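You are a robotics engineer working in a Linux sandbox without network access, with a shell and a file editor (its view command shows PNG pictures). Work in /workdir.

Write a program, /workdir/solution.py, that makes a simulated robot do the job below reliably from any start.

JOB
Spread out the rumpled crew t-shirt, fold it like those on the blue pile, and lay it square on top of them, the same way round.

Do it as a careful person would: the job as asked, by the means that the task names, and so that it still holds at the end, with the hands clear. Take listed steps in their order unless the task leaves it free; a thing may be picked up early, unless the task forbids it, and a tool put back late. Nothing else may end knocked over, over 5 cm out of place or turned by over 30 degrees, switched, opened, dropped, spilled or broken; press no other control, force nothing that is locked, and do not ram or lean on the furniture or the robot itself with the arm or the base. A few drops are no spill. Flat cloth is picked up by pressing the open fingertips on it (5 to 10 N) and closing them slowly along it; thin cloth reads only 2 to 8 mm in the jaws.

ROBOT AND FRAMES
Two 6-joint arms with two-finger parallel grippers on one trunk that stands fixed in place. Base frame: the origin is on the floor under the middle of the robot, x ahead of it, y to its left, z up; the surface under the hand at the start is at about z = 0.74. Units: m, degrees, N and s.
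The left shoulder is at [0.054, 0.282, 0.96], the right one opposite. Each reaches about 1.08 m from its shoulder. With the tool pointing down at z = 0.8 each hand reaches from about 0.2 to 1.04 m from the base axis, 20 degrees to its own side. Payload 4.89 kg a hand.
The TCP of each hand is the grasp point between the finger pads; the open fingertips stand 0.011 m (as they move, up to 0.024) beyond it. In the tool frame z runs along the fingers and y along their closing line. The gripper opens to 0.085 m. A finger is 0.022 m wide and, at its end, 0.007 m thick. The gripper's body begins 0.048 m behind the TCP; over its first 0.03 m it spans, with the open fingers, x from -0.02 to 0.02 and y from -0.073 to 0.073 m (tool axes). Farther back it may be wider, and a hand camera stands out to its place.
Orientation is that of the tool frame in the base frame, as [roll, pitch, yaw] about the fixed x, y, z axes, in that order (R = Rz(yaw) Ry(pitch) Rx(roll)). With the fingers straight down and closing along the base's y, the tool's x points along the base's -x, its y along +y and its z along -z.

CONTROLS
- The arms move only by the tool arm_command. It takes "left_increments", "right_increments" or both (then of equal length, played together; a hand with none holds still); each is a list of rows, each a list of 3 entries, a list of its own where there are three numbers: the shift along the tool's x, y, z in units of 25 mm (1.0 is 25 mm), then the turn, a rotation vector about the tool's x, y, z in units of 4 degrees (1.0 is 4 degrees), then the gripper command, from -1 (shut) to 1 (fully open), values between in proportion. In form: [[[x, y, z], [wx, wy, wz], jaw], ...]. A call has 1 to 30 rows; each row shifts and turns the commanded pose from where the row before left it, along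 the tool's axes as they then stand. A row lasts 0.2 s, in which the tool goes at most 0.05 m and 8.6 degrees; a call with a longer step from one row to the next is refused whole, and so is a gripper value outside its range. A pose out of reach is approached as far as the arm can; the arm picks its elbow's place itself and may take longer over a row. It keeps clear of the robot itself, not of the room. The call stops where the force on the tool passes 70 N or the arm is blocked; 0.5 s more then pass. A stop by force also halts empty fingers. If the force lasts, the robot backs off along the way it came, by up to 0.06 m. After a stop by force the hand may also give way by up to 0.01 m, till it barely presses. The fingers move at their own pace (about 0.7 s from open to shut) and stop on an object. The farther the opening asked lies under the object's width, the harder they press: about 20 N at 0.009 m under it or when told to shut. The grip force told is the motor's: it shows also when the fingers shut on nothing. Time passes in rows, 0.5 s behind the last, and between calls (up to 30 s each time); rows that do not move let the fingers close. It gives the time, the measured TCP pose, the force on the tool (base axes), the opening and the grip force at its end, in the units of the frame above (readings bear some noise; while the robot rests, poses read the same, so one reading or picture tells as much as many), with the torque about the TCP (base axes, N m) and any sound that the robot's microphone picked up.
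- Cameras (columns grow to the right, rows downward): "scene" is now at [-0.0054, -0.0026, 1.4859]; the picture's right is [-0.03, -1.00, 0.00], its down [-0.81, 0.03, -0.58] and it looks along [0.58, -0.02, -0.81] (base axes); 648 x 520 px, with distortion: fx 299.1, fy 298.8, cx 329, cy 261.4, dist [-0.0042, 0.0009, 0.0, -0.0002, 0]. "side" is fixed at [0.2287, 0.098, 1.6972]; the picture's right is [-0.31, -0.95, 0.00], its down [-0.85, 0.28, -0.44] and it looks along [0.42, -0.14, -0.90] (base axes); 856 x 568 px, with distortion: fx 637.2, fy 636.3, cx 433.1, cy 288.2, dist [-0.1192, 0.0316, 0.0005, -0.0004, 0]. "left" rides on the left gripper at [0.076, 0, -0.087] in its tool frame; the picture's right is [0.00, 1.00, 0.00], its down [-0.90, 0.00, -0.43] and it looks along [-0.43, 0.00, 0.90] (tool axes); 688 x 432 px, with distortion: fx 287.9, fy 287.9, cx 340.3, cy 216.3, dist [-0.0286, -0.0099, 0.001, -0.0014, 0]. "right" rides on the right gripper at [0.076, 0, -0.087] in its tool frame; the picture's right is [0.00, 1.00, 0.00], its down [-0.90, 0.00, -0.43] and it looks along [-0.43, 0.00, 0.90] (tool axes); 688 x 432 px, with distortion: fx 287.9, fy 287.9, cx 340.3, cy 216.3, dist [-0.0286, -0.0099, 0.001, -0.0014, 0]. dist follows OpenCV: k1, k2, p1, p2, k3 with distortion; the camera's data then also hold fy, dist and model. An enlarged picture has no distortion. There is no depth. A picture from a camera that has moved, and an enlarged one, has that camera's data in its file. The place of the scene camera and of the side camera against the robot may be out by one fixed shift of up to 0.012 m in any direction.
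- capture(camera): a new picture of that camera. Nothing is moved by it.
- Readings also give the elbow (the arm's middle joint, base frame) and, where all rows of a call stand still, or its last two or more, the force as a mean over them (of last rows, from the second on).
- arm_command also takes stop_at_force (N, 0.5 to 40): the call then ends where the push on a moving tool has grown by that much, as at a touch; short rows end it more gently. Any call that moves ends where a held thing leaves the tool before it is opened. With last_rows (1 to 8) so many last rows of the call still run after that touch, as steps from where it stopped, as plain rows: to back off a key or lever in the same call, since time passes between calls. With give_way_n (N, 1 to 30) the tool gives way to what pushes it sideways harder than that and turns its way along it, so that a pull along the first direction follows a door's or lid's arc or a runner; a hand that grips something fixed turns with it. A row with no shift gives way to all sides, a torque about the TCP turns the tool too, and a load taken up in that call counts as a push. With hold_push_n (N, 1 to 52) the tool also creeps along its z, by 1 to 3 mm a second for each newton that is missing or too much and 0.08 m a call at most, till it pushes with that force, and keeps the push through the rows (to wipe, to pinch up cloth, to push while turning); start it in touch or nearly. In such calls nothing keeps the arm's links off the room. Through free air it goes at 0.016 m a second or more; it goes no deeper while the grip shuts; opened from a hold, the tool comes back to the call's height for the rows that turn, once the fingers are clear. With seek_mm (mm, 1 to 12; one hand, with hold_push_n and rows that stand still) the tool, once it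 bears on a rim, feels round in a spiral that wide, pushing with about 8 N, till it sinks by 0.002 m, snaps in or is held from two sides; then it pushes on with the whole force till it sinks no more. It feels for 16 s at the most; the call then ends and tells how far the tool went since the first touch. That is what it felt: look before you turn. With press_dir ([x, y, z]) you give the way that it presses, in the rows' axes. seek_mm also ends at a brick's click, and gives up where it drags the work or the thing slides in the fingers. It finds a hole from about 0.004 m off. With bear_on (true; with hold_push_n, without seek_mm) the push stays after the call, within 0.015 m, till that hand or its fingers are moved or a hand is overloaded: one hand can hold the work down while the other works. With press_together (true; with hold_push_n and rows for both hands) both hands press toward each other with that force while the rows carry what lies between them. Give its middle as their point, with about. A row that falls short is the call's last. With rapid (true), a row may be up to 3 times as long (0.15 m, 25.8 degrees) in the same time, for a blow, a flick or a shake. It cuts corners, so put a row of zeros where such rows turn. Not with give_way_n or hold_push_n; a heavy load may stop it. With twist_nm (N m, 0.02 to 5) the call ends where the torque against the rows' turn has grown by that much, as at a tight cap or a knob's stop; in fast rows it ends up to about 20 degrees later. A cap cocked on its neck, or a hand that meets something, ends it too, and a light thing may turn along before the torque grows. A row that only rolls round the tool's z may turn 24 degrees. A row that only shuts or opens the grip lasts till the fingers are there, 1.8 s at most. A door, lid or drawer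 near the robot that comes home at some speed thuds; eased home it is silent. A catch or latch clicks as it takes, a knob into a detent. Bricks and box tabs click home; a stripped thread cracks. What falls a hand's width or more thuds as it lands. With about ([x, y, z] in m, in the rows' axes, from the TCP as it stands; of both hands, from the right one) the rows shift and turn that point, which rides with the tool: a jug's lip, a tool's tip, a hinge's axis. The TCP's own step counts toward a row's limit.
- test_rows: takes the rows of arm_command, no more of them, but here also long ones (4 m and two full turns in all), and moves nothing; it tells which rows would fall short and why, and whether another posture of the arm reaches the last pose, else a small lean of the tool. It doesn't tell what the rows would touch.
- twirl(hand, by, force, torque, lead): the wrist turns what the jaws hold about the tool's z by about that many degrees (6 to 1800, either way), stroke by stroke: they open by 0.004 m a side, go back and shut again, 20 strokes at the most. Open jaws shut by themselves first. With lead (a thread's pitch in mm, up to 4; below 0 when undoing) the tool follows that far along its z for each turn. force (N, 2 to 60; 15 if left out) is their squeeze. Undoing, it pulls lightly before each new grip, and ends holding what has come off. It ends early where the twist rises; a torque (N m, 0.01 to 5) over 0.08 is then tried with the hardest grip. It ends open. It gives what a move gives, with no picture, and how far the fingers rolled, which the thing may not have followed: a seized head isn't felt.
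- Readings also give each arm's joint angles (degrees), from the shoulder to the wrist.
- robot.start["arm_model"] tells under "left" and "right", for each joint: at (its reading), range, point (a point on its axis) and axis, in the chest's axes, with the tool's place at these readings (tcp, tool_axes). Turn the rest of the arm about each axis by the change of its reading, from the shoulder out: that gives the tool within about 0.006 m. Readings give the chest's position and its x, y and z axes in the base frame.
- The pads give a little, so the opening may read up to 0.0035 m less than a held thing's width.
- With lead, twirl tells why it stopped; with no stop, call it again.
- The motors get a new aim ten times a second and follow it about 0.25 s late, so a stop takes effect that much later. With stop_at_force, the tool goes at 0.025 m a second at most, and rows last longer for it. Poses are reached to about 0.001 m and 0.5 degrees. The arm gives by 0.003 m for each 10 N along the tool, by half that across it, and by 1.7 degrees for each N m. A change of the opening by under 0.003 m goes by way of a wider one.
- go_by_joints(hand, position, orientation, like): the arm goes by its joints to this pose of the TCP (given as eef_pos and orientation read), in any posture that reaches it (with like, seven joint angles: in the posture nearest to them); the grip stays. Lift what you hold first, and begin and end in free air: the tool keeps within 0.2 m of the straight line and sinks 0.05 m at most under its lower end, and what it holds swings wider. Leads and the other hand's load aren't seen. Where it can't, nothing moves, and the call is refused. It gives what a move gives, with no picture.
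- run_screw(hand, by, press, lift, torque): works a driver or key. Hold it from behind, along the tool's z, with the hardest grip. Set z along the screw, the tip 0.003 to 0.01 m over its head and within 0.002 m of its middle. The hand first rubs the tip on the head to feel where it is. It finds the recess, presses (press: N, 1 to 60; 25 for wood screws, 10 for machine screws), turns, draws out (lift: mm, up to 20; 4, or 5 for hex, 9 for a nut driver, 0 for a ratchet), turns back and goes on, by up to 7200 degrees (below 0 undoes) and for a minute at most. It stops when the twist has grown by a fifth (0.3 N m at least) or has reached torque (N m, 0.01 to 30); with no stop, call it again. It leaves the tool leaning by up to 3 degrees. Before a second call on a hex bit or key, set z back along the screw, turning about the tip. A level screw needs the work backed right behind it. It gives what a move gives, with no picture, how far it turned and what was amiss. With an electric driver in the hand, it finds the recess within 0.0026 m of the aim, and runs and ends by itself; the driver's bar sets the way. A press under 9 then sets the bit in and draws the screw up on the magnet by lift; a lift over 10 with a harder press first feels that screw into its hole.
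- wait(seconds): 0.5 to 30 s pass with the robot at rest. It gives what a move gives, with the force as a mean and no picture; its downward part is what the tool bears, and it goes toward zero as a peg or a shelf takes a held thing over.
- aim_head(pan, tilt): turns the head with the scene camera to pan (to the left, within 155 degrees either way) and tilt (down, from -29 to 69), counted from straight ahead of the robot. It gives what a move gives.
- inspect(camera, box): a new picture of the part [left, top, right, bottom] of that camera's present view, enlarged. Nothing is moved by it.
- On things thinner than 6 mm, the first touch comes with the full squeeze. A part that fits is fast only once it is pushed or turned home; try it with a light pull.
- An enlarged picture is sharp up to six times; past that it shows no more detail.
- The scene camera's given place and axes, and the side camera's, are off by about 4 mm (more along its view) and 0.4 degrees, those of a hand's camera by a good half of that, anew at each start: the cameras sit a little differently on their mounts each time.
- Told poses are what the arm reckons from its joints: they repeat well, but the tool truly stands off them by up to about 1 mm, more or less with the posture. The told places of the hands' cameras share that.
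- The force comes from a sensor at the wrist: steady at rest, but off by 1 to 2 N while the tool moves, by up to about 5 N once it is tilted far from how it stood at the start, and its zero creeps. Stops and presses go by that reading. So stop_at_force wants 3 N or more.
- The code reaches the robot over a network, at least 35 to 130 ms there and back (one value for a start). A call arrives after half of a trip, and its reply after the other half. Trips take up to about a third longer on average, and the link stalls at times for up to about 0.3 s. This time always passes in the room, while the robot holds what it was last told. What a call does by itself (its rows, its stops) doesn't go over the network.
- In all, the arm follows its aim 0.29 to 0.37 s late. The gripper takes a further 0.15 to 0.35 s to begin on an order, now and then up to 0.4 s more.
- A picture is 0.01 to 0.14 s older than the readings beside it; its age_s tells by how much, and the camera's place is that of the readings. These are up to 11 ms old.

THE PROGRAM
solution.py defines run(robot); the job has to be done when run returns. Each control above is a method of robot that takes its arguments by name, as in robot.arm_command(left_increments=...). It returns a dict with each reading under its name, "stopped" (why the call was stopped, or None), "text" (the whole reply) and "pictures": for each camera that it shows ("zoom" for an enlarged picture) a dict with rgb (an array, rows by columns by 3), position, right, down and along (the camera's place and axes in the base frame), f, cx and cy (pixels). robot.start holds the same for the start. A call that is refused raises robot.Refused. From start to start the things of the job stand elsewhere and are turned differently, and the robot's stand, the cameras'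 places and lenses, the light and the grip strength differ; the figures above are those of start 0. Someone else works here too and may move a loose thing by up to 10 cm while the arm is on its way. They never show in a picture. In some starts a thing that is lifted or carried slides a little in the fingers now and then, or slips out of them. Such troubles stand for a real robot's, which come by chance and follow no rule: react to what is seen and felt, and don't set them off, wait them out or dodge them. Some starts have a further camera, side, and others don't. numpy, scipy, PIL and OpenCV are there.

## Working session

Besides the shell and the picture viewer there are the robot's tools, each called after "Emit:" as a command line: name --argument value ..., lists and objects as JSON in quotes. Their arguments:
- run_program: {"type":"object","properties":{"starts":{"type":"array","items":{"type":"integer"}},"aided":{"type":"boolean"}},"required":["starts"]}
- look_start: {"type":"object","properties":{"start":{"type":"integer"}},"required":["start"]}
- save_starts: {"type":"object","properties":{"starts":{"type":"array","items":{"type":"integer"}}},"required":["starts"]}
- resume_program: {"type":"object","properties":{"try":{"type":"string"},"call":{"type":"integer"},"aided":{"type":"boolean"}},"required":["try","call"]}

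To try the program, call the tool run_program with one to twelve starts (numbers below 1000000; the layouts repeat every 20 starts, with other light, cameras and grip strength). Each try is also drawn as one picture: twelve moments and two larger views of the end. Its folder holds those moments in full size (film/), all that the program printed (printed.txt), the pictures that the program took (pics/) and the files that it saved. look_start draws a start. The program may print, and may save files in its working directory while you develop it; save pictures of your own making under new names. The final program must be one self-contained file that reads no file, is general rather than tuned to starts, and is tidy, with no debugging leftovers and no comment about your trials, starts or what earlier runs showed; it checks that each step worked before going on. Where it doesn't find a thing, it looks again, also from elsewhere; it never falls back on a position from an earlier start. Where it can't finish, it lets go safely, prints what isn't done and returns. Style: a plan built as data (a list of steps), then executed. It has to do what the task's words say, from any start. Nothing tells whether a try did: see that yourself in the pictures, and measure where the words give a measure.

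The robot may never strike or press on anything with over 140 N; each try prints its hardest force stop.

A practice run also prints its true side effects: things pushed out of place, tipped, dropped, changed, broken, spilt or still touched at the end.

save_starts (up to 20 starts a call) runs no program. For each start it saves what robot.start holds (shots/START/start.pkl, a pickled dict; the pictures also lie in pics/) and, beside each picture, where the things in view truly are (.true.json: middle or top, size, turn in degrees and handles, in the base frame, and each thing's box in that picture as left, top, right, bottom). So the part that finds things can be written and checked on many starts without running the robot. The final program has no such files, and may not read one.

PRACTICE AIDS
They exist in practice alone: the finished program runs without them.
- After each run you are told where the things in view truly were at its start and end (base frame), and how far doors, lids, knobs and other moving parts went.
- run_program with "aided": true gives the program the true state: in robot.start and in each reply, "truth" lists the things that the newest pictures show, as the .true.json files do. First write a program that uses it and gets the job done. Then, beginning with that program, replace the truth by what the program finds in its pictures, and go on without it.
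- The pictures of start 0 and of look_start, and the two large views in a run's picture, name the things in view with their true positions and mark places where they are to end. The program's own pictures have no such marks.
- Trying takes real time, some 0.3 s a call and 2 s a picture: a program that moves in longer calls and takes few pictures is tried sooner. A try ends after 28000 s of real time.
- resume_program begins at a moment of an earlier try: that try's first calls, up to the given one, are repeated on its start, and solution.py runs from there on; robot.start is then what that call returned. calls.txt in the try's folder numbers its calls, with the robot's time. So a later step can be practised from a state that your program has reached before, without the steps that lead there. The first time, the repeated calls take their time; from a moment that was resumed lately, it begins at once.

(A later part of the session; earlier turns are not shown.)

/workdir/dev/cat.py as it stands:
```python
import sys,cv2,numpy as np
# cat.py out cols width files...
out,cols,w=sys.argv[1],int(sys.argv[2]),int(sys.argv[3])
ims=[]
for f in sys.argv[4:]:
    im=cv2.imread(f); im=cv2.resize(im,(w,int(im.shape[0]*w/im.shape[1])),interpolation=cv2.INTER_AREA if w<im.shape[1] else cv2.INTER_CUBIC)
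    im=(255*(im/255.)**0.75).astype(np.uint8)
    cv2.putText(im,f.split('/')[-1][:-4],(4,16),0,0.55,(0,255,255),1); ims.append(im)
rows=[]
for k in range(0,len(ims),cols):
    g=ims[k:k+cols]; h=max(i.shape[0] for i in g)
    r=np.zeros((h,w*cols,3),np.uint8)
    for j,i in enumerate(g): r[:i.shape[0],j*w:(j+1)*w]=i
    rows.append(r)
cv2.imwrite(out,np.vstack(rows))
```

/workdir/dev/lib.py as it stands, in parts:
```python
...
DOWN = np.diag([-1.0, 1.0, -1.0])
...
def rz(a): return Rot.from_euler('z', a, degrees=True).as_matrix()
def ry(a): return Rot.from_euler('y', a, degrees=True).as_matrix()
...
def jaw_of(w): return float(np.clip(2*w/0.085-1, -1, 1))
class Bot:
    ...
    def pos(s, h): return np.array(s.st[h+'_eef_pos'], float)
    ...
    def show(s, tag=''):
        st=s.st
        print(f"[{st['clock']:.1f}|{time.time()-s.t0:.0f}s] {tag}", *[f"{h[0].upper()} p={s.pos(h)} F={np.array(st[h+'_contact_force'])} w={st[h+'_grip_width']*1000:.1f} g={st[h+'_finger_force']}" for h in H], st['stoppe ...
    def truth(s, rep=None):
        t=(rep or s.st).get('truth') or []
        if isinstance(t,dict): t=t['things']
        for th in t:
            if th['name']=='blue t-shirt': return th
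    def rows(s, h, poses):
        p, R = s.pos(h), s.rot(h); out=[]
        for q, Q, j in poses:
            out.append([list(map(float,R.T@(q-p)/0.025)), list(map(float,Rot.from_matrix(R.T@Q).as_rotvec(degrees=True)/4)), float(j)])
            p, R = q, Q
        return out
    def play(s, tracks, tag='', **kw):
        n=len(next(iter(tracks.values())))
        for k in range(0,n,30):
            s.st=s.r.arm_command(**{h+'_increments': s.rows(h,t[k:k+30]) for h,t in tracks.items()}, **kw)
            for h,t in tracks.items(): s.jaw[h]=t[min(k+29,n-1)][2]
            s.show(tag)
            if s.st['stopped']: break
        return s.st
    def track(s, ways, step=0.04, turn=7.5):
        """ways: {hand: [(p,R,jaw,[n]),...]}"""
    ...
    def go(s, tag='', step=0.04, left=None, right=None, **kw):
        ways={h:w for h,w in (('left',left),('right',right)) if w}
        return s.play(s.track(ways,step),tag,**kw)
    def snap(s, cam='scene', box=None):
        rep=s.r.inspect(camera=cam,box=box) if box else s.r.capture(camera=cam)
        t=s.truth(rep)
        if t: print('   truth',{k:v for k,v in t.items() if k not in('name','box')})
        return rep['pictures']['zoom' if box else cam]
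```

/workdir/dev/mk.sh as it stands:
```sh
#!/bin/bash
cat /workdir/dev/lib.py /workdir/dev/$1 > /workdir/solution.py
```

View /workdir/v/a.png

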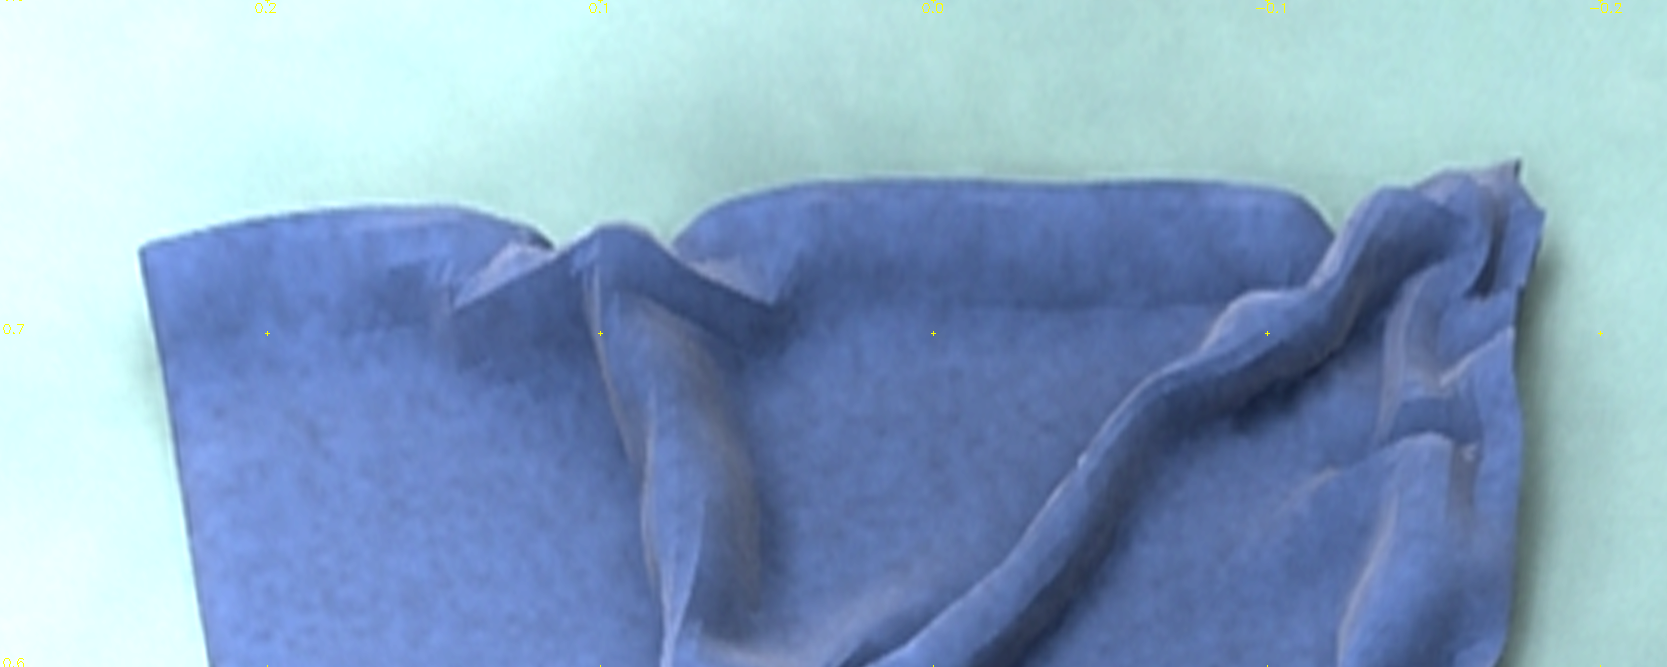

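```bash
cd /workdir/dev; cat >> lib.py <<'E'

def tool(close, lean=0.0):
    """close: heading (deg) of the tool's y; lean: fingers tilt toward heading close-90 (away from the camera side)."""
    return rz(close-90) @ ry(-lean) @ DOWN
def V(x,y,z=0): return np.array([x,y,z],float)
UP=V(0,0,1)
def pinch(b, G, w=0.045, push=6, zt=0.74, pre=None, nclose=3):
    ways={}
    for h,(p,R) in G.items():
        tip=V(p[0],p[1],zt); ax=R[:,2]
        ways[h]=[(tip-ax*0.09,R,jaw_of(w)),(tip-ax*0.034,)]
    b.go('above',**ways)
    b.go('press',**{h:[(None,None,None,6)] for h in G},hold_push_n=push)
    b.go('close',**{h:[(None,None,-1,nclose),(None,None,-1,1)] for h in G},hold_push_n=push)
def look(b):
    return b.snap('scene',[170,150,490,400])
E
cat > e3.py <<'E'
def run(robot):
    b=Bot(robot); b.show('start')
    c=np.array(b.truth()['own_corners'])
    # step 1
    L=c[1]+[-0.008,-0.02,0]; R=c[0]+[-0.012,0.012,0]
    RL,RR=tool(0+5),tool(180+5)
    b.go('turn',left=[(L*[1,1,0]+UP*0.9,RL,jaw_of(.045))],right=[(R*[1,1,0]+UP*0.9,RR,jaw_of(.045))])
    pinch(b,{'left':(L,RL),'right':(R,RR)})
    b.go('lift',left=[(b.pos('left')+[0,0,.06],)],right=[(b.pos('right')+[0,0,.06],)],step=0.02)
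    b.snap('left'); b.snap('right')
    RL,RR=tool(0),tool(180); yc=0.05; d=0.205
    def both(pts,**k): b.go(left=[(V(x,yc+d,z),RL) for x,z in pts],right=[(V(x,yc-d,z),RR) for x,z in pts],**k)
    both([(0.6,1.1),(0.42,1.42)],tag='up',step=0.045)
    b.snap('scene')
    both([(0.27,1.42),(0.27,1.1),(0.36,0.87)],tag='dn',step=0.045)
    both([(0.5,0.80),(0.93,0.79),(0.95,0.772)],tag='drag',step=0.04)
    b.snap('scene')
    b.go('open',left=[(None,None,jaw_of(.03),2),(V(0.95,yc+d,0.85),),(V(0.7,0.35,1.0),)],right=[(None,None,jaw_of(.03),2),(V(0.95,yc-d,0.85),),(V(0.6,-0.35,1.0),)])
    look(b); b.snap('side')
E
./mk.sh e3.py
```

```text
(no output)
```

Emit:
run_program --starts '[0,4]' --aided true

```text
start 0: the program ran to its end; ended at 32 s after 15 calls; force stops 2, the hardest at 104 N; side effects: none; picture: runs/004_start0/film.png
truly, at the start (base frame, m): blue t-shirt middle [0.482, 0.02, 0.754], its own corners (two of the hem, then the upper outer ends) [[0.736, -0.156, 0.746], [0.694, 0.237, 0.741], [0.343, 0.274, 0.746], [0.363, -0.187, 0.745]], the middle of its top edge [0.363, 0.033, 0.776], 44% lying open; folded blue t-shirt middle [0.532, -0.419, 0.769], turned -89.0 degrees; folded blue t-shirt middle [0.549, -0.414, 0.749], turned -91.0 degrees; white wiping cloth middle [0.554, 0.527, 0.758], its own corners [[0.595, 0.443, 0.741], [0.518, 0.48, 0.741], [0.507, 0.527, 0.741], [0.59, 0.657, 0.741]], 30% lying open
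truly, at the end (base frame, m): blue t-shirt middle [0.622, 0.05, 0.744], its own corners (two of the hem, then the upper outer ends) [[0.968, -0.172, 0.742], [0.961, 0.273, 0.741], [0.43, 0.315, 0.748], [0.415, -0.223, 0.744]], the middle of its top edge [0.305, 0.064, 0.744], 89% lying open
.46, 'neck': [0.363, 0.033, 0.776]}
   truth {'centre': [0.487, 0.021, 0.758], 'corners': [[0.351, 0.283, 0.748], [0.331, -0.188, 0.75], [0.729, -0.169, 0.814], [0.686, 0.238, 0.8]], 'top_z': 0.828, 'own_corners': [[0.727, -0.159, 0.809], [0.686, 0.238, 0.8], [0.343, 0.274, 0.746], [0.363, -0.187, 0.745]], 'lies_open': 0.46, 'neck': [0.363, 0.033, 0.776]}
[19.9|128s] up L p=[0.421 0.255 1.421] F=[-0.4 -0.1 -0.8] w=5.7 g=2.7 R p=[ 0.419 -0.155  1.42 ] F=[ 0.2  0.2 -0.9] w=6.9 g=2.1 
   truth {'centre': [0.409, 0.047, 1.077], 'corners': [[0.335, 0.301, 0.884], [0.347, -0.2, 0.869], [0.414, -0.199, 0.895], [0.431, 0.286, 1.026]], 'top_z': 1.425, 'own_corners': [[0.421, -0.172, 1.405], [0.423, 0.277, 1.396], [0.395, 0.294, 0.885], [0.393, -0.191, 0.874]], 'lies_open': 0.11, 'neck': [0.424, 0.056, 0.769]}
[24.4|155s] dn L p=[0.358 0.256 0.871] F=[-0.6 -0.6  0.2] w=5.7 g=2.3 R p=[ 0.358 -0.156  0.87 ] F=[-0.3  0.4 -0.4] w=6.9 g=2.1 
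[28.4|184s] drag L p=[0.937 0.255 0.789] F=[-0.4  0.   1.9] w=5.7 g=2.1 R p=[ 0.938 -0.155  0.788] F=[-1.5  0.3 -0.2] w=5.7 g=6.5 stopped in row 16 (right hand): the force on the tool passed its limit at 77 N (the readings are from after the stop); the commanded pose is now the measured one
   truth {'centre': [0.622, 0.05, 0.745], 'corners': [[0.438, 0.353, 0.761], [0.421, -0.246, 0.747], [0.943, -0.183, 0.774], [0.939, 0.276, 0.762]], 'top_z': 0.791, 'own_corners': [[0.939, -0.173, 0.771], [0.939, 0.276, 0.762], [0.43, 0.314, 0.75], [0.414, -0.223, 0.744]], 'lies_open': 0.86, 'neck': [0.305, 0.064, 0.744]}
[30.5|199s] open L p=[0.934 0.253 0.809] F=[-2.3  0.   1.9] w=30.0 g=0.2 R p=[ 0.945 -0.144  0.835] F=[ 0.6 -0.8 12.1] w=28.5 g=0.0 stopped in row 5 (right hand): the force on the tool passed its limit at 104 N (the readings are from after the stop); the commanded pose is now the measured one
   truth {'centre': [0.622, 0.05, 0.744], 'corners': [[0.438, 0.354, 0.761], [0.422, -0.246, 0.747], [0.975, -0.184, 0.742], [0.963, 0.273, 0.766]], 'top_z': 0.768, 'own_corners': [[0.968, -0.172, 0.742], [0.961, 0.273, 0.741], [0.43, 0.315, 0.749], [0.415, -0.223, 0.744]], 'lies_open': 0.89, 'neck': [0.305, 0.064, 0.744]}
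   truth {'centre': [0.622, 0.05, 0.744], 'corners': [[0.438, 0.354, 0.76], [0.422, -0.246, 0.747], [0.975, -0.184, 0.742], [0.963, 0.273, 0.766]], 'top_z': 0.768, 'own_corners': [[0.968, -0.172, 0.742], [0.961, 0.273, 0.741], [0.43, 0.315, 0.749], [0.415, -0.223, 0.744]], 'lies_open': 0.89, 'neck': [0.305, 0.064, 0.744]}

start 4: the program ran to its end; ended at 33 s after 15 calls; force stops 2, the hardest at 116 N; side effects: none; picture: runs/004_start4/film.png
truly, at the start (base frame, m): blue t-shirt middle [0.535, 0.015, 0.754], its own corners (two of the hem, then the upper outer ends) [[0.784, -0.167, 0.746], [0.753, 0.227, 0.741], [0.402, 0.272, 0.746], [0.41, -0.19, 0.745]], the middle of its top edge [0.416, 0.031, 0.776], 44% lying open; folded blue t-shirt middle [0.532, -0.419, 0.769], turned -89.0 degrees; folded blue t-shirt middle [0.549, -0.414, 0.749], turned -91.0 degrees; white wiping cloth middle [0.554, 0.527, 0.758], its own corners [[0.595, 0.443, 0.741], [0.518, 0.48, 0.741], [0.507, 0.527, 0.741], [0.59, 0.657, 0.741]], 30% lying open
truly, at the end (base frame, m): blue t-shirt middle [0.634, 0.041, 0.744], its own corners (two of the hem, then the upper outer ends) [[0.984, -0.172, 0.742], [0.973, 0.267, 0.742], [0.432, 0.306, 0.749], [0.441, -0.235, 0.744]], the middle of its top edge [0.316, 0.044, 0.743], 87% lying open
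 'neck': [0.416, 0.031, 0.776]}
   truth {'centre': [0.54, 0.016, 0.758], 'corners': [[0.376, -0.189, 0.75], [0.776, -0.181, 0.804], [0.745, 0.227, 0.8], [0.41, 0.281, 0.748]], 'top_z': 0.829, 'own_corners': [[0.773, -0.168, 0.807], [0.745, 0.227, 0.8], [0.402, 0.272, 0.746], [0.41, -0.19, 0.745]], 'lies_open': 0.46, 'neck': [0.416, 0.031, 0.776]}
[20.4|131s] up L p=[0.419 0.253 1.419] F=[ 0.4 -0.2 -0.7] w=4.7 g=5.1 R p=[ 0.42  -0.154  1.419] F=[ 0.   0.4 -1.8] w=3.9 g=44.2 
   truth {'centre': [0.403, 0.046, 1.083], 'corners': [[0.315, -0.159, 0.884], [0.428, -0.175, 1.393], [0.42, 0.289, 0.916], [0.348, 0.309, 0.883]], 'top_z': 1.424, 'own_corners': [[0.421, -0.166, 1.404], [0.42, 0.274, 1.395], [0.403, 0.291, 0.887], [0.362, -0.167, 0.887]], 'lies_open': 0.12, 'neck': [0.405, 0.043, 0.775]}
[25.0|160s] dn L p=[0.359 0.255 0.871] F=[ 0.  -0.1 -0.6] w=4.7 g=5.7 R p=[ 0.361 -0.155  0.87 ] F=[ 0.2 -0.2 -0.9] w=3.9 g=43.7 
[29.4|193s] drag L p=[0.938 0.254 0.786] F=[ 0.3  0.4 -0.9] w=4.7 g=5.6 R p=[ 0.942 -0.152  0.807] F=[-8.3  0.5 -5.6] w=3.9 g=43.6 stopped in row 16 (right hand): the force on the tool passed its limit at 99 N (the readings are from after the stop); the commanded pose is now the measured one
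   truth {'centre': [0.633, 0.042, 0.747], 'corners': [[0.44, 0.336, 0.769], [0.452, -0.259, 0.754], [0.954, -0.17, 0.793], [0.938, 0.275, 0.763]], 'top_z': 0.812, 'own_corners': [[0.944, -0.164, 0.795], [0.938, 0.275, 0.763], [0.432, 0.306, 0.749], [0.441, -0.235, 0.745]], 'lies_open': 0.84, 'neck': [0.316, 0.044, 0.743]}
[32.0|209s] open L p=[0.943 0.253 0.869] F=[ 6.7  0.8 28.2] w=30.0 g=1.1 R p=[ 0.939 -0.15   0.824] F=[ 2.8 -0.5 -6.9] w=26.1 g=0.1 stopped in row 6 (right hand): the force on the tool passed its limit at 116 N (the readings are from after the stop); the commanded pose is now the measured one
   truth {'centre': [0.634, 0.041, 0.744], 'corners': [[0.439, 0.335, 0.756], [0.452, -0.259, 0.754], [0.987, -0.182, 0.748], [0.971, 0.272, 0.754]], 'top_z': 0.769, 'own_corners': [[0.983, -0.172, 0.742], [0.973, 0.267, 0.742], [0.432, 0.306, 0.749], [0.441, -0.235, 0.744]], 'lies_open': 0.87, 'neck': [0.316, 0.044, 0.743]}
   truth {'centre': [0.634, 0.041, 0.744], 'corners': [[0.439, 0.335, 0.756], [0.452, -0.259, 0.754], [0.988, -0.18, 0.748], [0.971, 0.272, 0.754]], 'top_z': 0.769, 'own_corners': [[0.984, -0.172, 0.742], [0.973, 0.267, 0.742], [0.432, 0.306, 0.749], [0.441, -0.235, 0.744]], 'lies_open': 0.87, 'neck': [0.316, 0.044, 0.743]}
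```

```bash
ls /workdir/runs
```

```text
002_start0
003_start0
004_start0
004_start4
```

```bash
cd /workdir; grep "^\[" runs/004_start0/printed.txt | head -6| cut -c1-200; cat runs/004_start0/calls.txt | tail -4; P=runs/004_start0/pics; Q=runs/004_start4/pics; ls $P; python3 dev/cat.py v/a.png 3 648 $(ls $P/*.png | tail -6 | head -5) $Q/*zoom.png
```

```text
[0.0|0s] start L p=[0.707 0.259 1.008] F=[0. 0. 0.] w=85.2 g=0.0 R p=[ 0.671 -0.393  1.067] F=[0. 0. 0.] w=85.2 g=0.1 
[3.4|4s] turn L p=[0.686 0.217 0.9  ] F=[-0.2  0.3  0.4] w=45.6 g=0.0 R p=[ 0.724 -0.144  0.9  ] F=[-0.2 -0.5  0. ] w=45.6 g=0.2 
[4.9|12s] above L p=[0.686 0.216 0.774] F=[-0.1  0.2  0.2] w=45.6 g=0.2 R p=[ 0.725 -0.144  0.774] F=[-0.1  0.2  0.3] w=45.6 g=0.1 
[6.8|33s] press L p=[0.687 0.216 0.764] F=[-0.3  0.2  7.1] w=45.9 g=1.3 R p=[ 0.725 -0.143  0.764] F=[-0.4 -0.2  6.4] w=45.9 g=1.4 
[14.3|89s] close L p=[0.687 0.216 0.766] F=[-1.7  0.5  6.9] w=6.3 g=3.3 R p=[ 0.725 -0.143  0.767] F=[-1.2 -0.6  6.3] w=8.1 g=4.0 
[15.8|100s] lift L p=[0.686 0.216 0.824] F=[-0.6  0.1 -0.2] w=5.7 g=3.0 R p=[ 0.724 -0.143  0.824] F=[-0.1  0.1  0. ] w=6.9 g=2.0 
12 28.4 s capture
13 30.5 s arm_command
14 30.6 s inspect
15 30.6 s capture
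000_left.json
000_left.png
000_right.json
000_right.png
000_scene.json
000_scene.png
000_side.json
000_side.png
008_left.json
008_left.png
009_right.json
009_right.png
012_scene.json
012_scene.png
016_scene.json
016_scene.png
018_zoom.json
018_zoom.png
019_side.json
019_side.png
```

View /workdir/v/a.png

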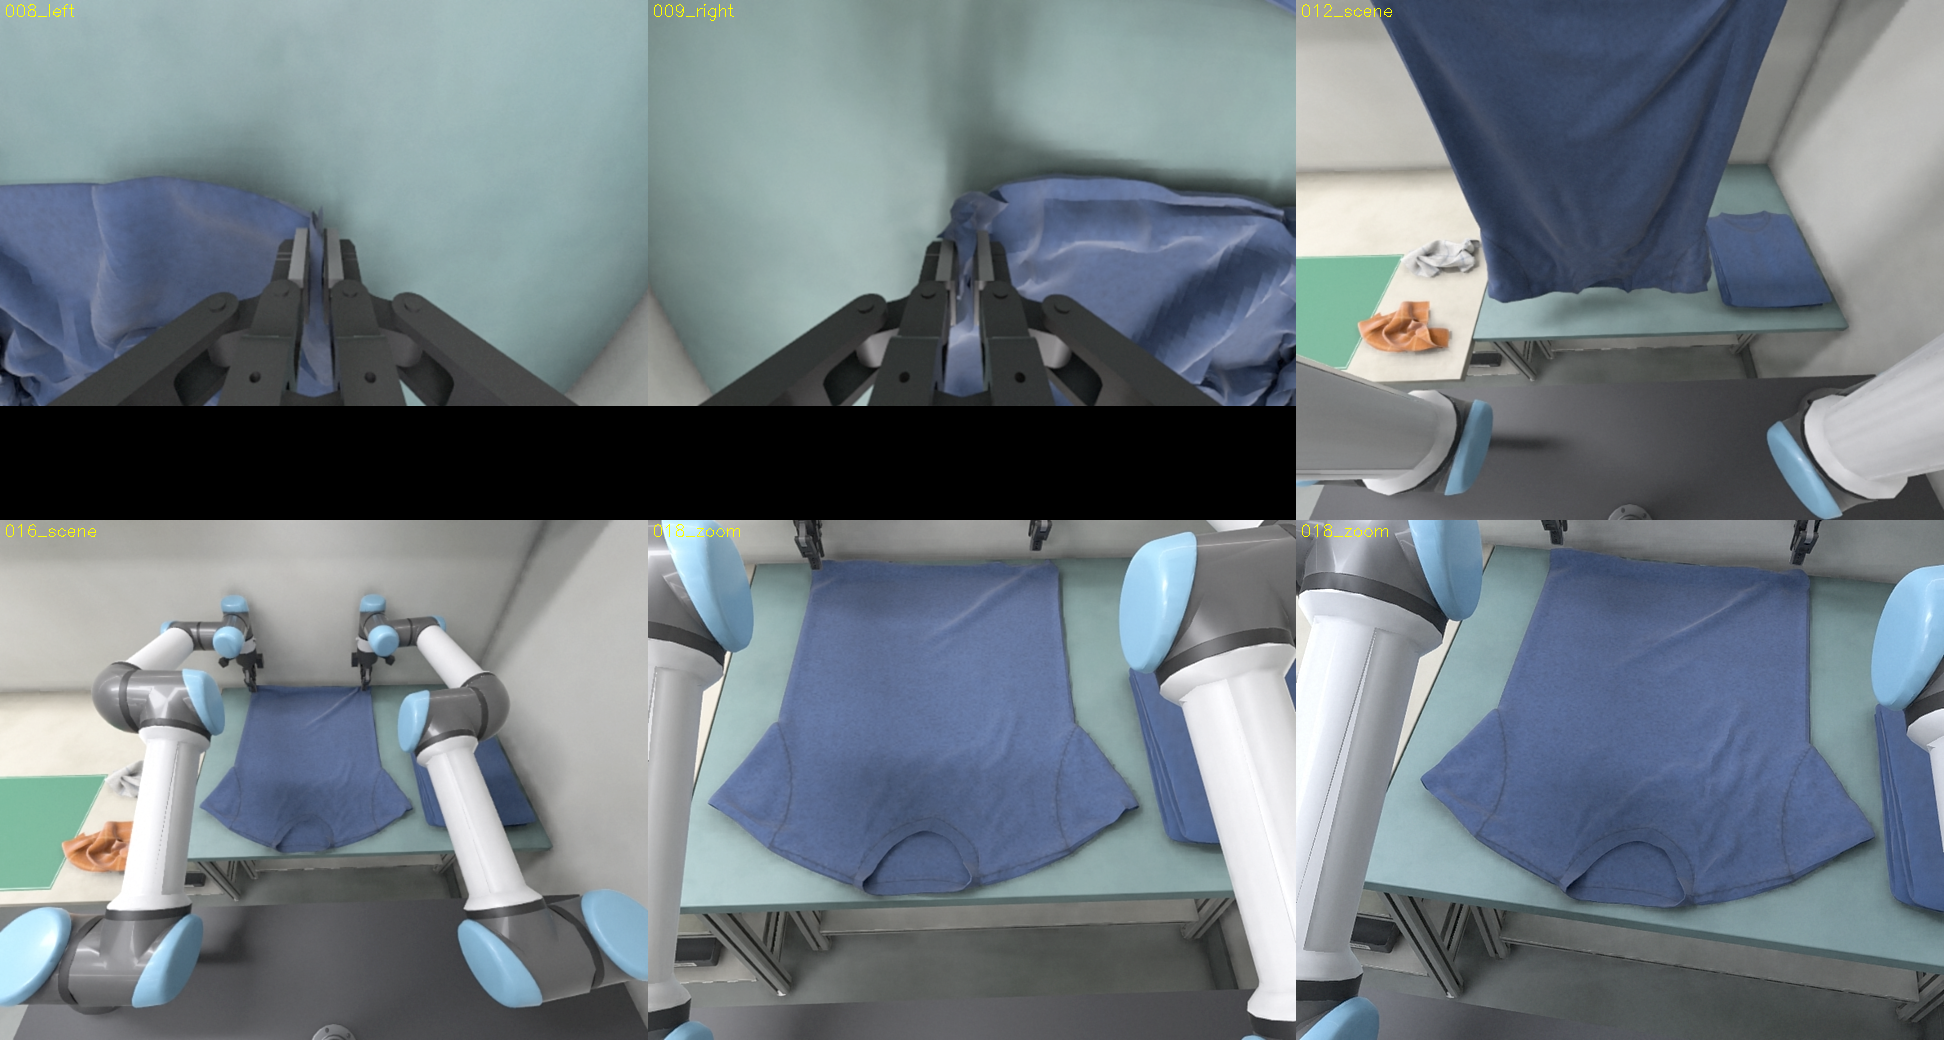

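```bash
cd /workdir/dev; cat >> lib.py <<'E'
def line(c, yaw, half):
    d=rz(yaw)@V(0,1,0)
    return np.array(c,float)+half*d, np.array(c,float)-half*d
def check(b, tr):
    n=len(next(iter(tr.values())))
    k=max(1,int(np.ceil(n/30)))
    t={h+'_increments':b.rows(h,v[k-1::k]) for h,v in tr.items()}
    print('   test:',b.r.test_rows(**t)['text'][:600])
E
cat > e4.py <<'E'
def run(robot):
    b=Bot(robot); b.show('start')
    b.go('away',left=[(V(0.9,0.25,0.87),),(V(0.9,0.2,0.87),tool(90,20),jaw_of(.04))],right=[(V(0.85,-0.15,0.87),),(V(0.4,0.1,0.87),tool(90,0),jaw_of(.04))])
    L=V(0.95,0.188); R=V(0.358,0.203)
    pinch(b,{'left':(L,tool(90,20)),'right':(R,tool(90,0))},w=0.04,nclose=1)
    b.go('lift',left=[(b.pos('left')+[0,0,.06],)],right=[(b.pos('right')+[0,0,.06],)],step=0.02)
    b.snap('left'); b.snap('right'); b.snap('side')
    half=np.linalg.norm(b.pos('left')-b.pos('right'))/2
    def path(pts):
        W={'left':[],'right':[]}
        for c,yaw,lean in pts:
            l,r=line(c,yaw,half); W['left'].append((l,tool(180+yaw,lean))); W['right'].append((r,tool(180+yaw,0)))
        return W
    W=path([(V(0.63,0.15,0.88),-80,20),(V(0.6,0.1,0.95),-60,15),(V(0.55,0.08,1.02),-40,10),(V(0.48,0.08,1.12),-20,5),(V(0.42,0.09,1.24),0,0),(V(0.29,0.09,1.24),0,0)])
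    tr=b.track(W,0.04); check(b,tr); b.play(tr,'turn')
    b.snap('scene'); b.snap('side')
    W=path([(V(0.29,0.09,1.15),0,0),(V(0.40,0.09,1.12),0,0),(V(0.74,0.09,0.81),0,0),(V(0.81,0.09,0.775),0,0)])
    b.go('lay',**W,step=0.03)
    b.snap('side')
    b.go('open',**{h:[(None,None,jaw_of(.025),1),(b.pos(h)+[0.02,0,0.03],),(b.pos(h)+[0.0,0,0.12],),(V(0.68,0.4*(1 if h=='left' else -1),1.02),)] for h in H})
    look(b); b.snap('side')
E
./mk.sh e4.py
```

```text
(no output)
```

Emit:
resume_program --try "004_start0" --call 15 --aided true

```text
start 0: the program ran to its end; ended at 57 s after 17 calls; force stops 2, the hardest at 104 N; side effects: none; picture: runs/005_start0/film.png
truly, at the start (base frame, m): blue t-shirt middle [0.482, 0.02, 0.754], its own corners (two of the hem, then the upper outer ends) [[0.736, -0.156, 0.746], [0.694, 0.237, 0.741], [0.343, 0.274, 0.746], [0.363, -0.187, 0.745]], the middle of its top edge [0.363, 0.033, 0.776], 44% lying open; folded blue t-shirt middle [0.532, -0.419, 0.769], turned -89.0 degrees; folded blue t-shirt middle [0.549, -0.414, 0.749], turned -91.0 degrees; white wiping cloth middle [0.554, 0.527, 0.758], its own corners [[0.595, 0.443, 0.741], [0.518, 0.48, 0.741], [0.507, 0.527, 0.741], [0.59, 0.657, 0.741]], 30% lying open
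truly, at the end (base frame, m): blue t-shirt middle [0.622, 0.05, 0.744], its own corners (two of the hem, then the upper outer ends) [[0.968, -0.172, 0.742], [0.961, 0.273, 0.741], [0.43, 0.315, 0.748], [0.415, -0.223, 0.744]], the middle of its top edge [0.305, 0.064, 0.744], 89% lying open; folded blue t-shirt middle [0.532, -0.419, 0.769], turned -89.0 degrees; folded blue t-shirt middle [0.549, -0.414, 0.749], turned -91.0 degrees; white wiping cloth middle [0.554, 0.527, 0.758], its own corners [[0.595, 0.443, 0.741], [0.518, 0.48, 0.741], [0.507, 0.527, 0.741], [0.59, 0.657, 0.741]], 30% lying open
2], [0.961, 0.273, 0.741], [0.43, 0.315, 0.748], [0.415, -0.223, 0.744]], 'lies_open': 0.89, 'neck': [0.305, 0.064, 0.744]}
   truth {'centre': [0.622, 0.05, 0.744], 'corners': [[0.438, 0.354, 0.761], [0.422, -0.246, 0.747], [0.975, -0.184, 0.742], [0.963, 0.273, 0.766]], 'top_z': 0.768, 'own_corners': [[0.968, -0.172, 0.742], [0.961, 0.273, 0.741], [0.43, 0.315, 0.748], [0.415, -0.223, 0.744]], 'lies_open': 0.89, 'neck': [0.305, 0.064, 0.744]}
   test: every row is in reach
[47.0|25s] turn L p=[0.291 0.353 1.24 ] F=[-0.5  0.   0.4] w=0.0 g=13.3 R p=[ 0.291 -0.173  1.24 ] F=[ 0.1 -0.6  0.1] w=0.0 g=14.5 
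   truth {'centre': [0.622, 0.05, 0.744], 'corners': [[0.438, 0.354, 0.761], [0.422, -0.246, 0.747], [0.975, -0.184, 0.742], [0.963, 0.273, 0.766]], 'top_z': 0.768, 'own_corners': [[0.968, -0.172, 0.742], [0.961, 0.273, 0.741], [0.43, 0.315, 0.748], [0.415, -0.223, 0.744]], 'lies_open': 0.89, 'neck': [0.305, 0.064, 0.744]}
   truth {'centre': [0.622, 0.05, 0.744], 'corners': [[0.438, 0.354, 0.761], [0.422, -0.246, 0.747], [0.975, -0.184, 0.742], [0.963, 0.273, 0.766]], 'top_z': 0.768, 'own_corners': [[0.968, -0.172, 0.742], [0.961, 0.273, 0.741], [0.43, 0.315, 0.748], [0.415, -0.223, 0.744]], 'lies_open': 0.89, 'neck': [0.305, 0.064, 0.744]}
[53.3|42s] lay L p=[0.808 0.352 0.773] F=[-0.9 -0.5  0. ] w=0.0 g=13.1 R p=[ 0.808 -0.17   0.773] F=[-0.3 -0.1  0.3] w=0.0 g=14.5 
   truth {'centre': [0.622, 0.05, 0.744], 'corners': [[0.438, 0.354, 0.761], [0.422, -0.246, 0.747], [0.975, -0.184, 0.742], [0.963, 0.273, 0.766]], 'top_z': 0.768, 'own_corners': [[0.968, -0.172, 0.742], [0.961, 0.273, 0.741], [0.43, 0.315, 0.748], [0.415, -0.223, 0.744]], 'lies_open': 0.89, 'neck': [0.305, 0.064, 0.744]}
[57.1|58s] open L p=[0.679 0.401 1.02 ] F=[-0.4  0.   0.3] w=24.9 g=0.2 R p=[ 0.679 -0.401  1.02 ] F=[-0.3 -0.1 -0.1] w=24.9 g=0.1 
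   truth {'centre': [0.622, 0.05, 0.744], 'corners': [[0.438, 0.354, 0.761], [0.422, -0.246, 0.747], [0.975, -0.184, 0.742], [0.963, 0.273, 0.766]], 'top_z': 0.768, 'own_corners': [[0.968, -0.172, 0.742], [0.961, 0.273, 0.741], [0.43, 0.315, 0.748], [0.415, -0.223, 0.744]], 'lies_open': 0.89, 'neck': [0.305, 0.064, 0.744]}
   truth {'centre': [0.622, 0.05, 0.744], 'corners': [[0.438, 0.354, 0.761], [0.422, -0.246, 0.747], [0.975, -0.184, 0.742], [0.963, 0.273, 0.766]], 'top_z': 0.768, 'own_corners': [[0.968, -0.172, 0.742], [0.961, 0.273, 0.741], [0.43, 0.315, 0.748], [0.415, -0.223, 0.744]], 'lies_open': 0.89, 'neck': [0.305, 0.064, 0.744]}
```

```bash
cd /workdir; cat > dev/last.sh <<'E'
#!/bin/bash
# last.sh [dir] [n]
cd /workdir; D=${1:-$(ls -d runs/* | tail -1)}; N=${2:-6}
grep -v "^   truth" $D/printed.txt | cut -c1-330
python3 dev/cat.py v/a.png 3 648 $(ls $D/pics/*.png | tail -$N)
E
chmod +x dev/last.sh; dev/last.sh "" 9
```

```text
[30.6|0s] start L p=[0.936 0.255 0.806] F=[-51.9   2.1  28.2] w=30.0 g=4.0 R p=[ 0.94  -0.144  0.811] F=[-23.8   2.2  -2.8] w=31.2 g=5.2 
[35.6|6s] away L p=[0.899 0.2   0.868] F=[-1.   1.1  0.1] w=40.5 g=0.1 R p=[0.401 0.098 0.868] F=[ 0.3 -0.2  0.2] w=40.5 g=0.1 
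[36.5|8s] above L p=[0.903 0.198 0.86 ] F=[-0.7  0.9  0.5] w=40.8 g=0.1 R p=[0.386 0.134 0.855] F=[ 0.2 -0.5 -0.1] w=40.5 g=0.1 
[38.4|10s] press L p=[0.905 0.197 0.853] F=[-0.9  0.9  0.1] w=40.8 g=0.1 R p=[0.386 0.133 0.842] F=[ 0.1 -0.1  0.2] w=40.5 g=0.1 
[40.1|12s] close L p=[0.907 0.198 0.85 ] F=[-1.   0.7  0.4] w=0.0 g=13.5 R p=[0.386 0.133 0.838] F=[0.1 0.3 0.8] w=0.0 g=14.8 
[41.3|14s] lift L p=[0.906 0.198 0.889] F=[-0.9  0.8  0.5] w=0.0 g=13.6 R p=[0.386 0.133 0.86 ] F=[-0.3 -0.2  0.1] w=0.0 g=14.7 
   test: every row is in reach
[47.0|25s] turn L p=[0.291 0.353 1.24 ] F=[-0.5  0.   0.4] w=0.0 g=13.3 R p=[ 0.291 -0.173  1.24 ] F=[ 0.1 -0.6  0.1] w=0.0 g=14.5 
[53.3|42s] lay L p=[0.808 0.352 0.773] F=[-0.9 -0.5  0. ] w=0.0 g=13.1 R p=[ 0.808 -0.17   0.773] F=[-0.3 -0.1  0.3] w=0.0 g=14.5 
[57.1|58s] open L p=[0.679 0.401 1.02 ] F=[-0.4  0.   0.3] w=24.9 g=0.2 R p=[ 0.679 -0.401  1.02 ] F=[-0.3 -0.1 -0.1] w=24.9 g=0.1 
```

View /workdir/v/a.png

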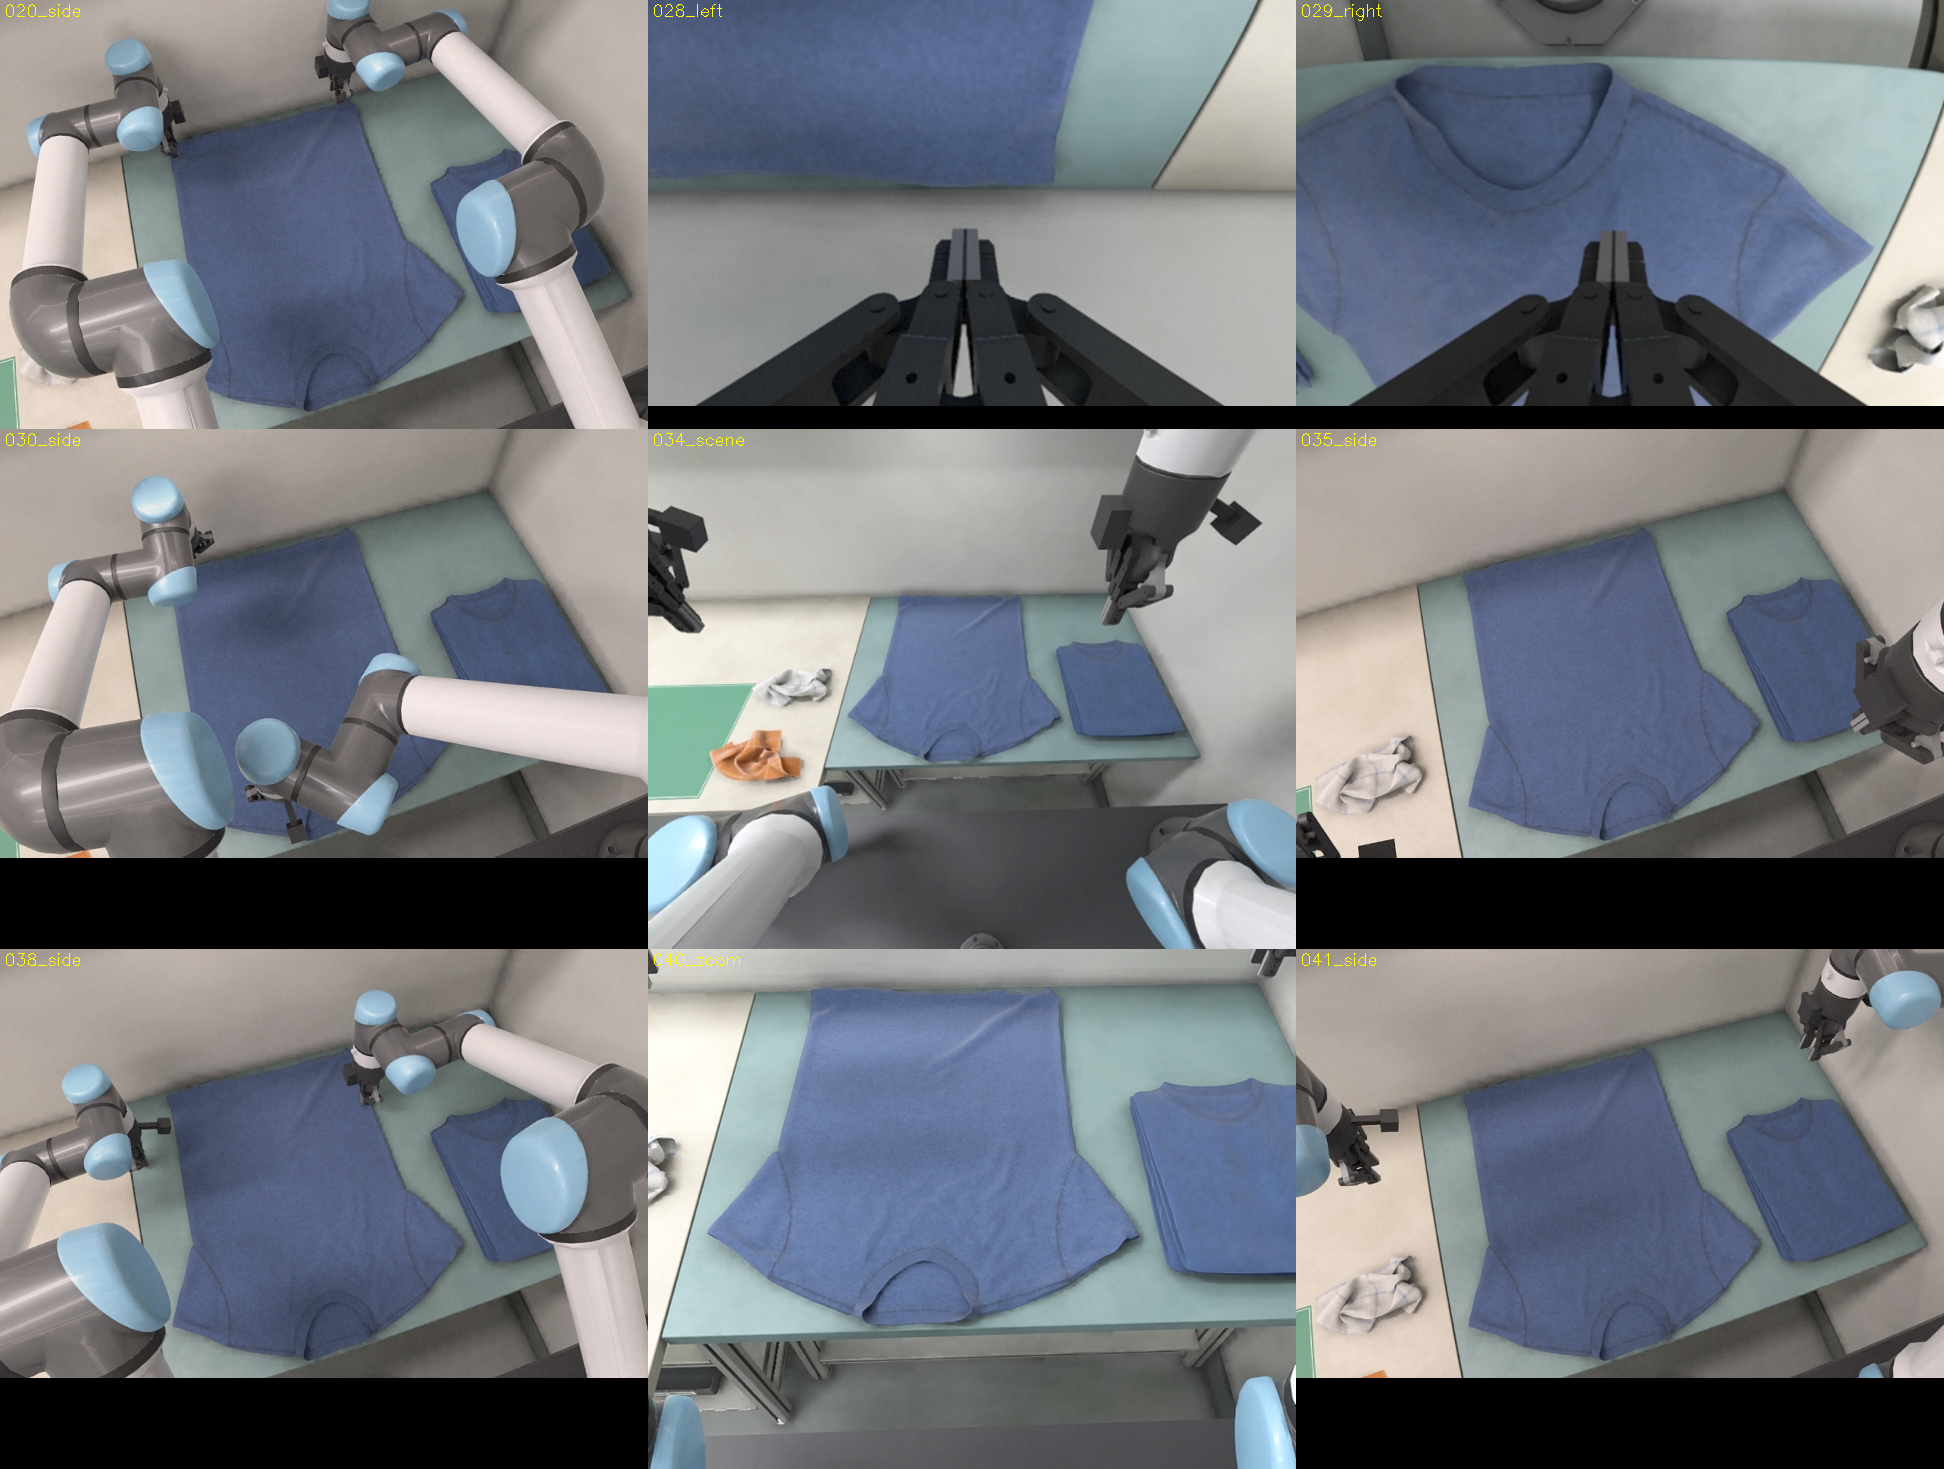

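```bash
cd /workdir/dev; cat >> lib.py <<'E'
def lean_to(R, heading, a):
    """tilt the fingers toward a heading by a degrees"""
    ax=rz(heading)@V(0,-1,0)
    return Rot.from_rotvec(ax*np.radians(a)).as_matrix()@R
def probe(b, name, L, R):
    t={'left_increments':b.rows('left',[(p,Q,0) for p,Q in L]),'right_increments':b.rows('right',[(p,Q,0) for p,Q in R])}
    try: txt=b.r.test_rows(**t)['text']
    except b.r.Refused as e: txt='REFUSED '+str(e)
    print(name,'->',txt[:420]); return txt
E
cat > e5.py <<'E'
def run(robot):
    b=Bot(robot); b.show('start')
    for y in (0.10,0.15,0.2):
      for ll in (0,20):
        for rl in (0,25,45):
            L=(V(0.93,y,0.765),tool(90,ll)); R=(V(0.355,y,0.765),lean_to(tool(90,0),90,rl))
            probe(b,f'y={y} ll={ll} rl={rl}',[(L[0]+UP*.1,L[1]),L,L],[(V(.5,-.2,.9),R[1]),(R[0]+[0,-.1,0.03],R[1]),R])
    b.go('try',left=[(V(0.9,0.2,0.87),tool(90,20))],right=[(V(0.4,0.1,0.87),tool(90,0))])
    b.go('try',left=[(V(0.92,0.2,0.82),tool(90,20))],right=[(V(0.35,0.2,0.82),tool(90,0))])
    print(b.st['text']); print(list(b.st))
E
./mk.sh e5.py
```

```text
(no output)
```

Emit:
run_program --starts '[0]'

```text
start 0: the program ran to its end; ended at 6 s after 20 calls; force stops 0; side effects: none; picture: runs/006_start0/film.png
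truly, at the start (base frame, m): blue t-shirt middle [0.482, 0.02, 0.754], its own corners (two of the hem, then the upper outer ends) [[0.736, -0.156, 0.746], [0.694, 0.237, 0.741], [0.343, 0.274, 0.746], [0.363, -0.187, 0.745]], the middle of its top edge [0.363, 0.033, 0.776], 44% lying open; folded blue t-shirt middle [0.532, -0.419, 0.769], turned -89.0 degrees; folded blue t-shirt middle [0.549, -0.414, 0.749], turned -91.0 degrees; white wiping cloth middle [0.554, 0.527, 0.758], its own corners [[0.595, 0.443, 0.741], [0.518, 0.48, 0.741], [0.507, 0.527, 0.741], [0.59, 0.657, 0.741]], 30% lying open
truly, at the end (base frame, m): blue t-shirt middle [0.482, 0.02, 0.754], its own corners (two of the hem, then the upper outer ends) [[0.736, -0.156, 0.746], [0.694, 0.237, 0.741], [0.343, 0.274, 0.746], [0.363, -0.187, 0.745]], the middle of its top edge [0.363, 0.033, 0.776], 44% lying open
; short by 0.055 m and 0.0 degrees; another posture of the arm reaches the last pose)
y=0.2 ll=20 rl=25 -> every row is in reach
y=0.2 ll=20 rl=45 -> every row is in reach
[4.7|8s] try L p=[0.9  0.2  0.87] F=[-0.7  1.2  0.7] w=85.2 g=0.0 R p=[0.401 0.101 0.87 ] F=[ 0.4 -0.4  0.4] w=85.2 g=0.1 
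[5.6|9s] try L p=[0.901 0.2   0.867] F=[-0.4  1.4  0.1] w=85.2 g=0.1 R p=[0.396 0.109 0.866] F=[0.1 0.  0.5] w=85.2 g=0.0 stopped in row 2 (left hand): the arm was blocked (arm near the other arm); the commanded pose is now the measured one
clock: 5.6
left_eef_pos: [0.9011, 0.2, 0.867]
left_orientation: [-179.9, 19.9, -179.9]
left_contact_force: [-0.4, 1.4, 0.1]
left_torque: [-0.18, -0.05, -0.07]
left_grip_width: 0.0852
left_finger_force: 0.1
left_joint angles: [6.4, 50.9, 0.0, 64.4, 135.1, 92.2, 6.2]
left_elbow: [0.387, 0.3761, 1.228]
left hand out of reach, approached as far as the arm can: row 2 (row 2: the arm would meet the other arm; short by 0.008 m and 0.0 degrees)
right_eef_pos: [0.3962, 0.1089, 0.8663]
right_orientation: [179.9, 0.0, 180.0]
right_contact_force: [0.1, 0.0, 0.5]
right_torque: [0.01, 0.0, -0.01]
right_grip_width: 0.0852
right_finger_force: 0.0
right_joint angles: [45.2, 27.2, 0.0, 98.8, 126.0, 89.9, 45.2]
right_elbow: [0.192, -0.277, 1.3379]
right hand out of reach, approached as far as the arm can: row 2 (row 2: the arm would meet the other arm; short by 0.022 m and 0.0 degrees)
left joints allow a turn about the tool's z of: [180.0, -160.0]
right joints allow a turn about the tool's z of: [130.0, -220.0]
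chest position: [0.0001, 0.0006, 0.9599]
chest axes: [[1.0, 0.0001, -0.0002], [-0.0001, 1.0, -0.0005], [0.0002, 0.0005, 1.0]]
head pan, tilt: [-1.9, 54.2]
stops so far: 1
stopped in row 2 (left hand): the arm was blocked (arm near the other arm); the commanded pose is now the measured one
['stopped', 'text', 'clock', 'left_eef_pos', 'left_orientation', 'left_contact_force', 'left_torque', 'left_grip_width', 'left_finger_force', 'left_joint angles', 'left_elbow', 'left hand out of reach, approached as far as the arm can', 'right_eef_pos', 'right_orientation', 'right_contact_force', 'right_torque', 'right_grip_width', 'right_finger_force', 'right_joint angles', 'right_elbow', 'right hand out of reach, approached as far as the arm can', "left joints allow a turn about the tool's z of", "right joints allow a turn about the tool's z of", 'chest position', 'chest axes', 'head pan, tilt', 'stops so far', 'stopped in row 2 (left hand)', 'pictures']
```

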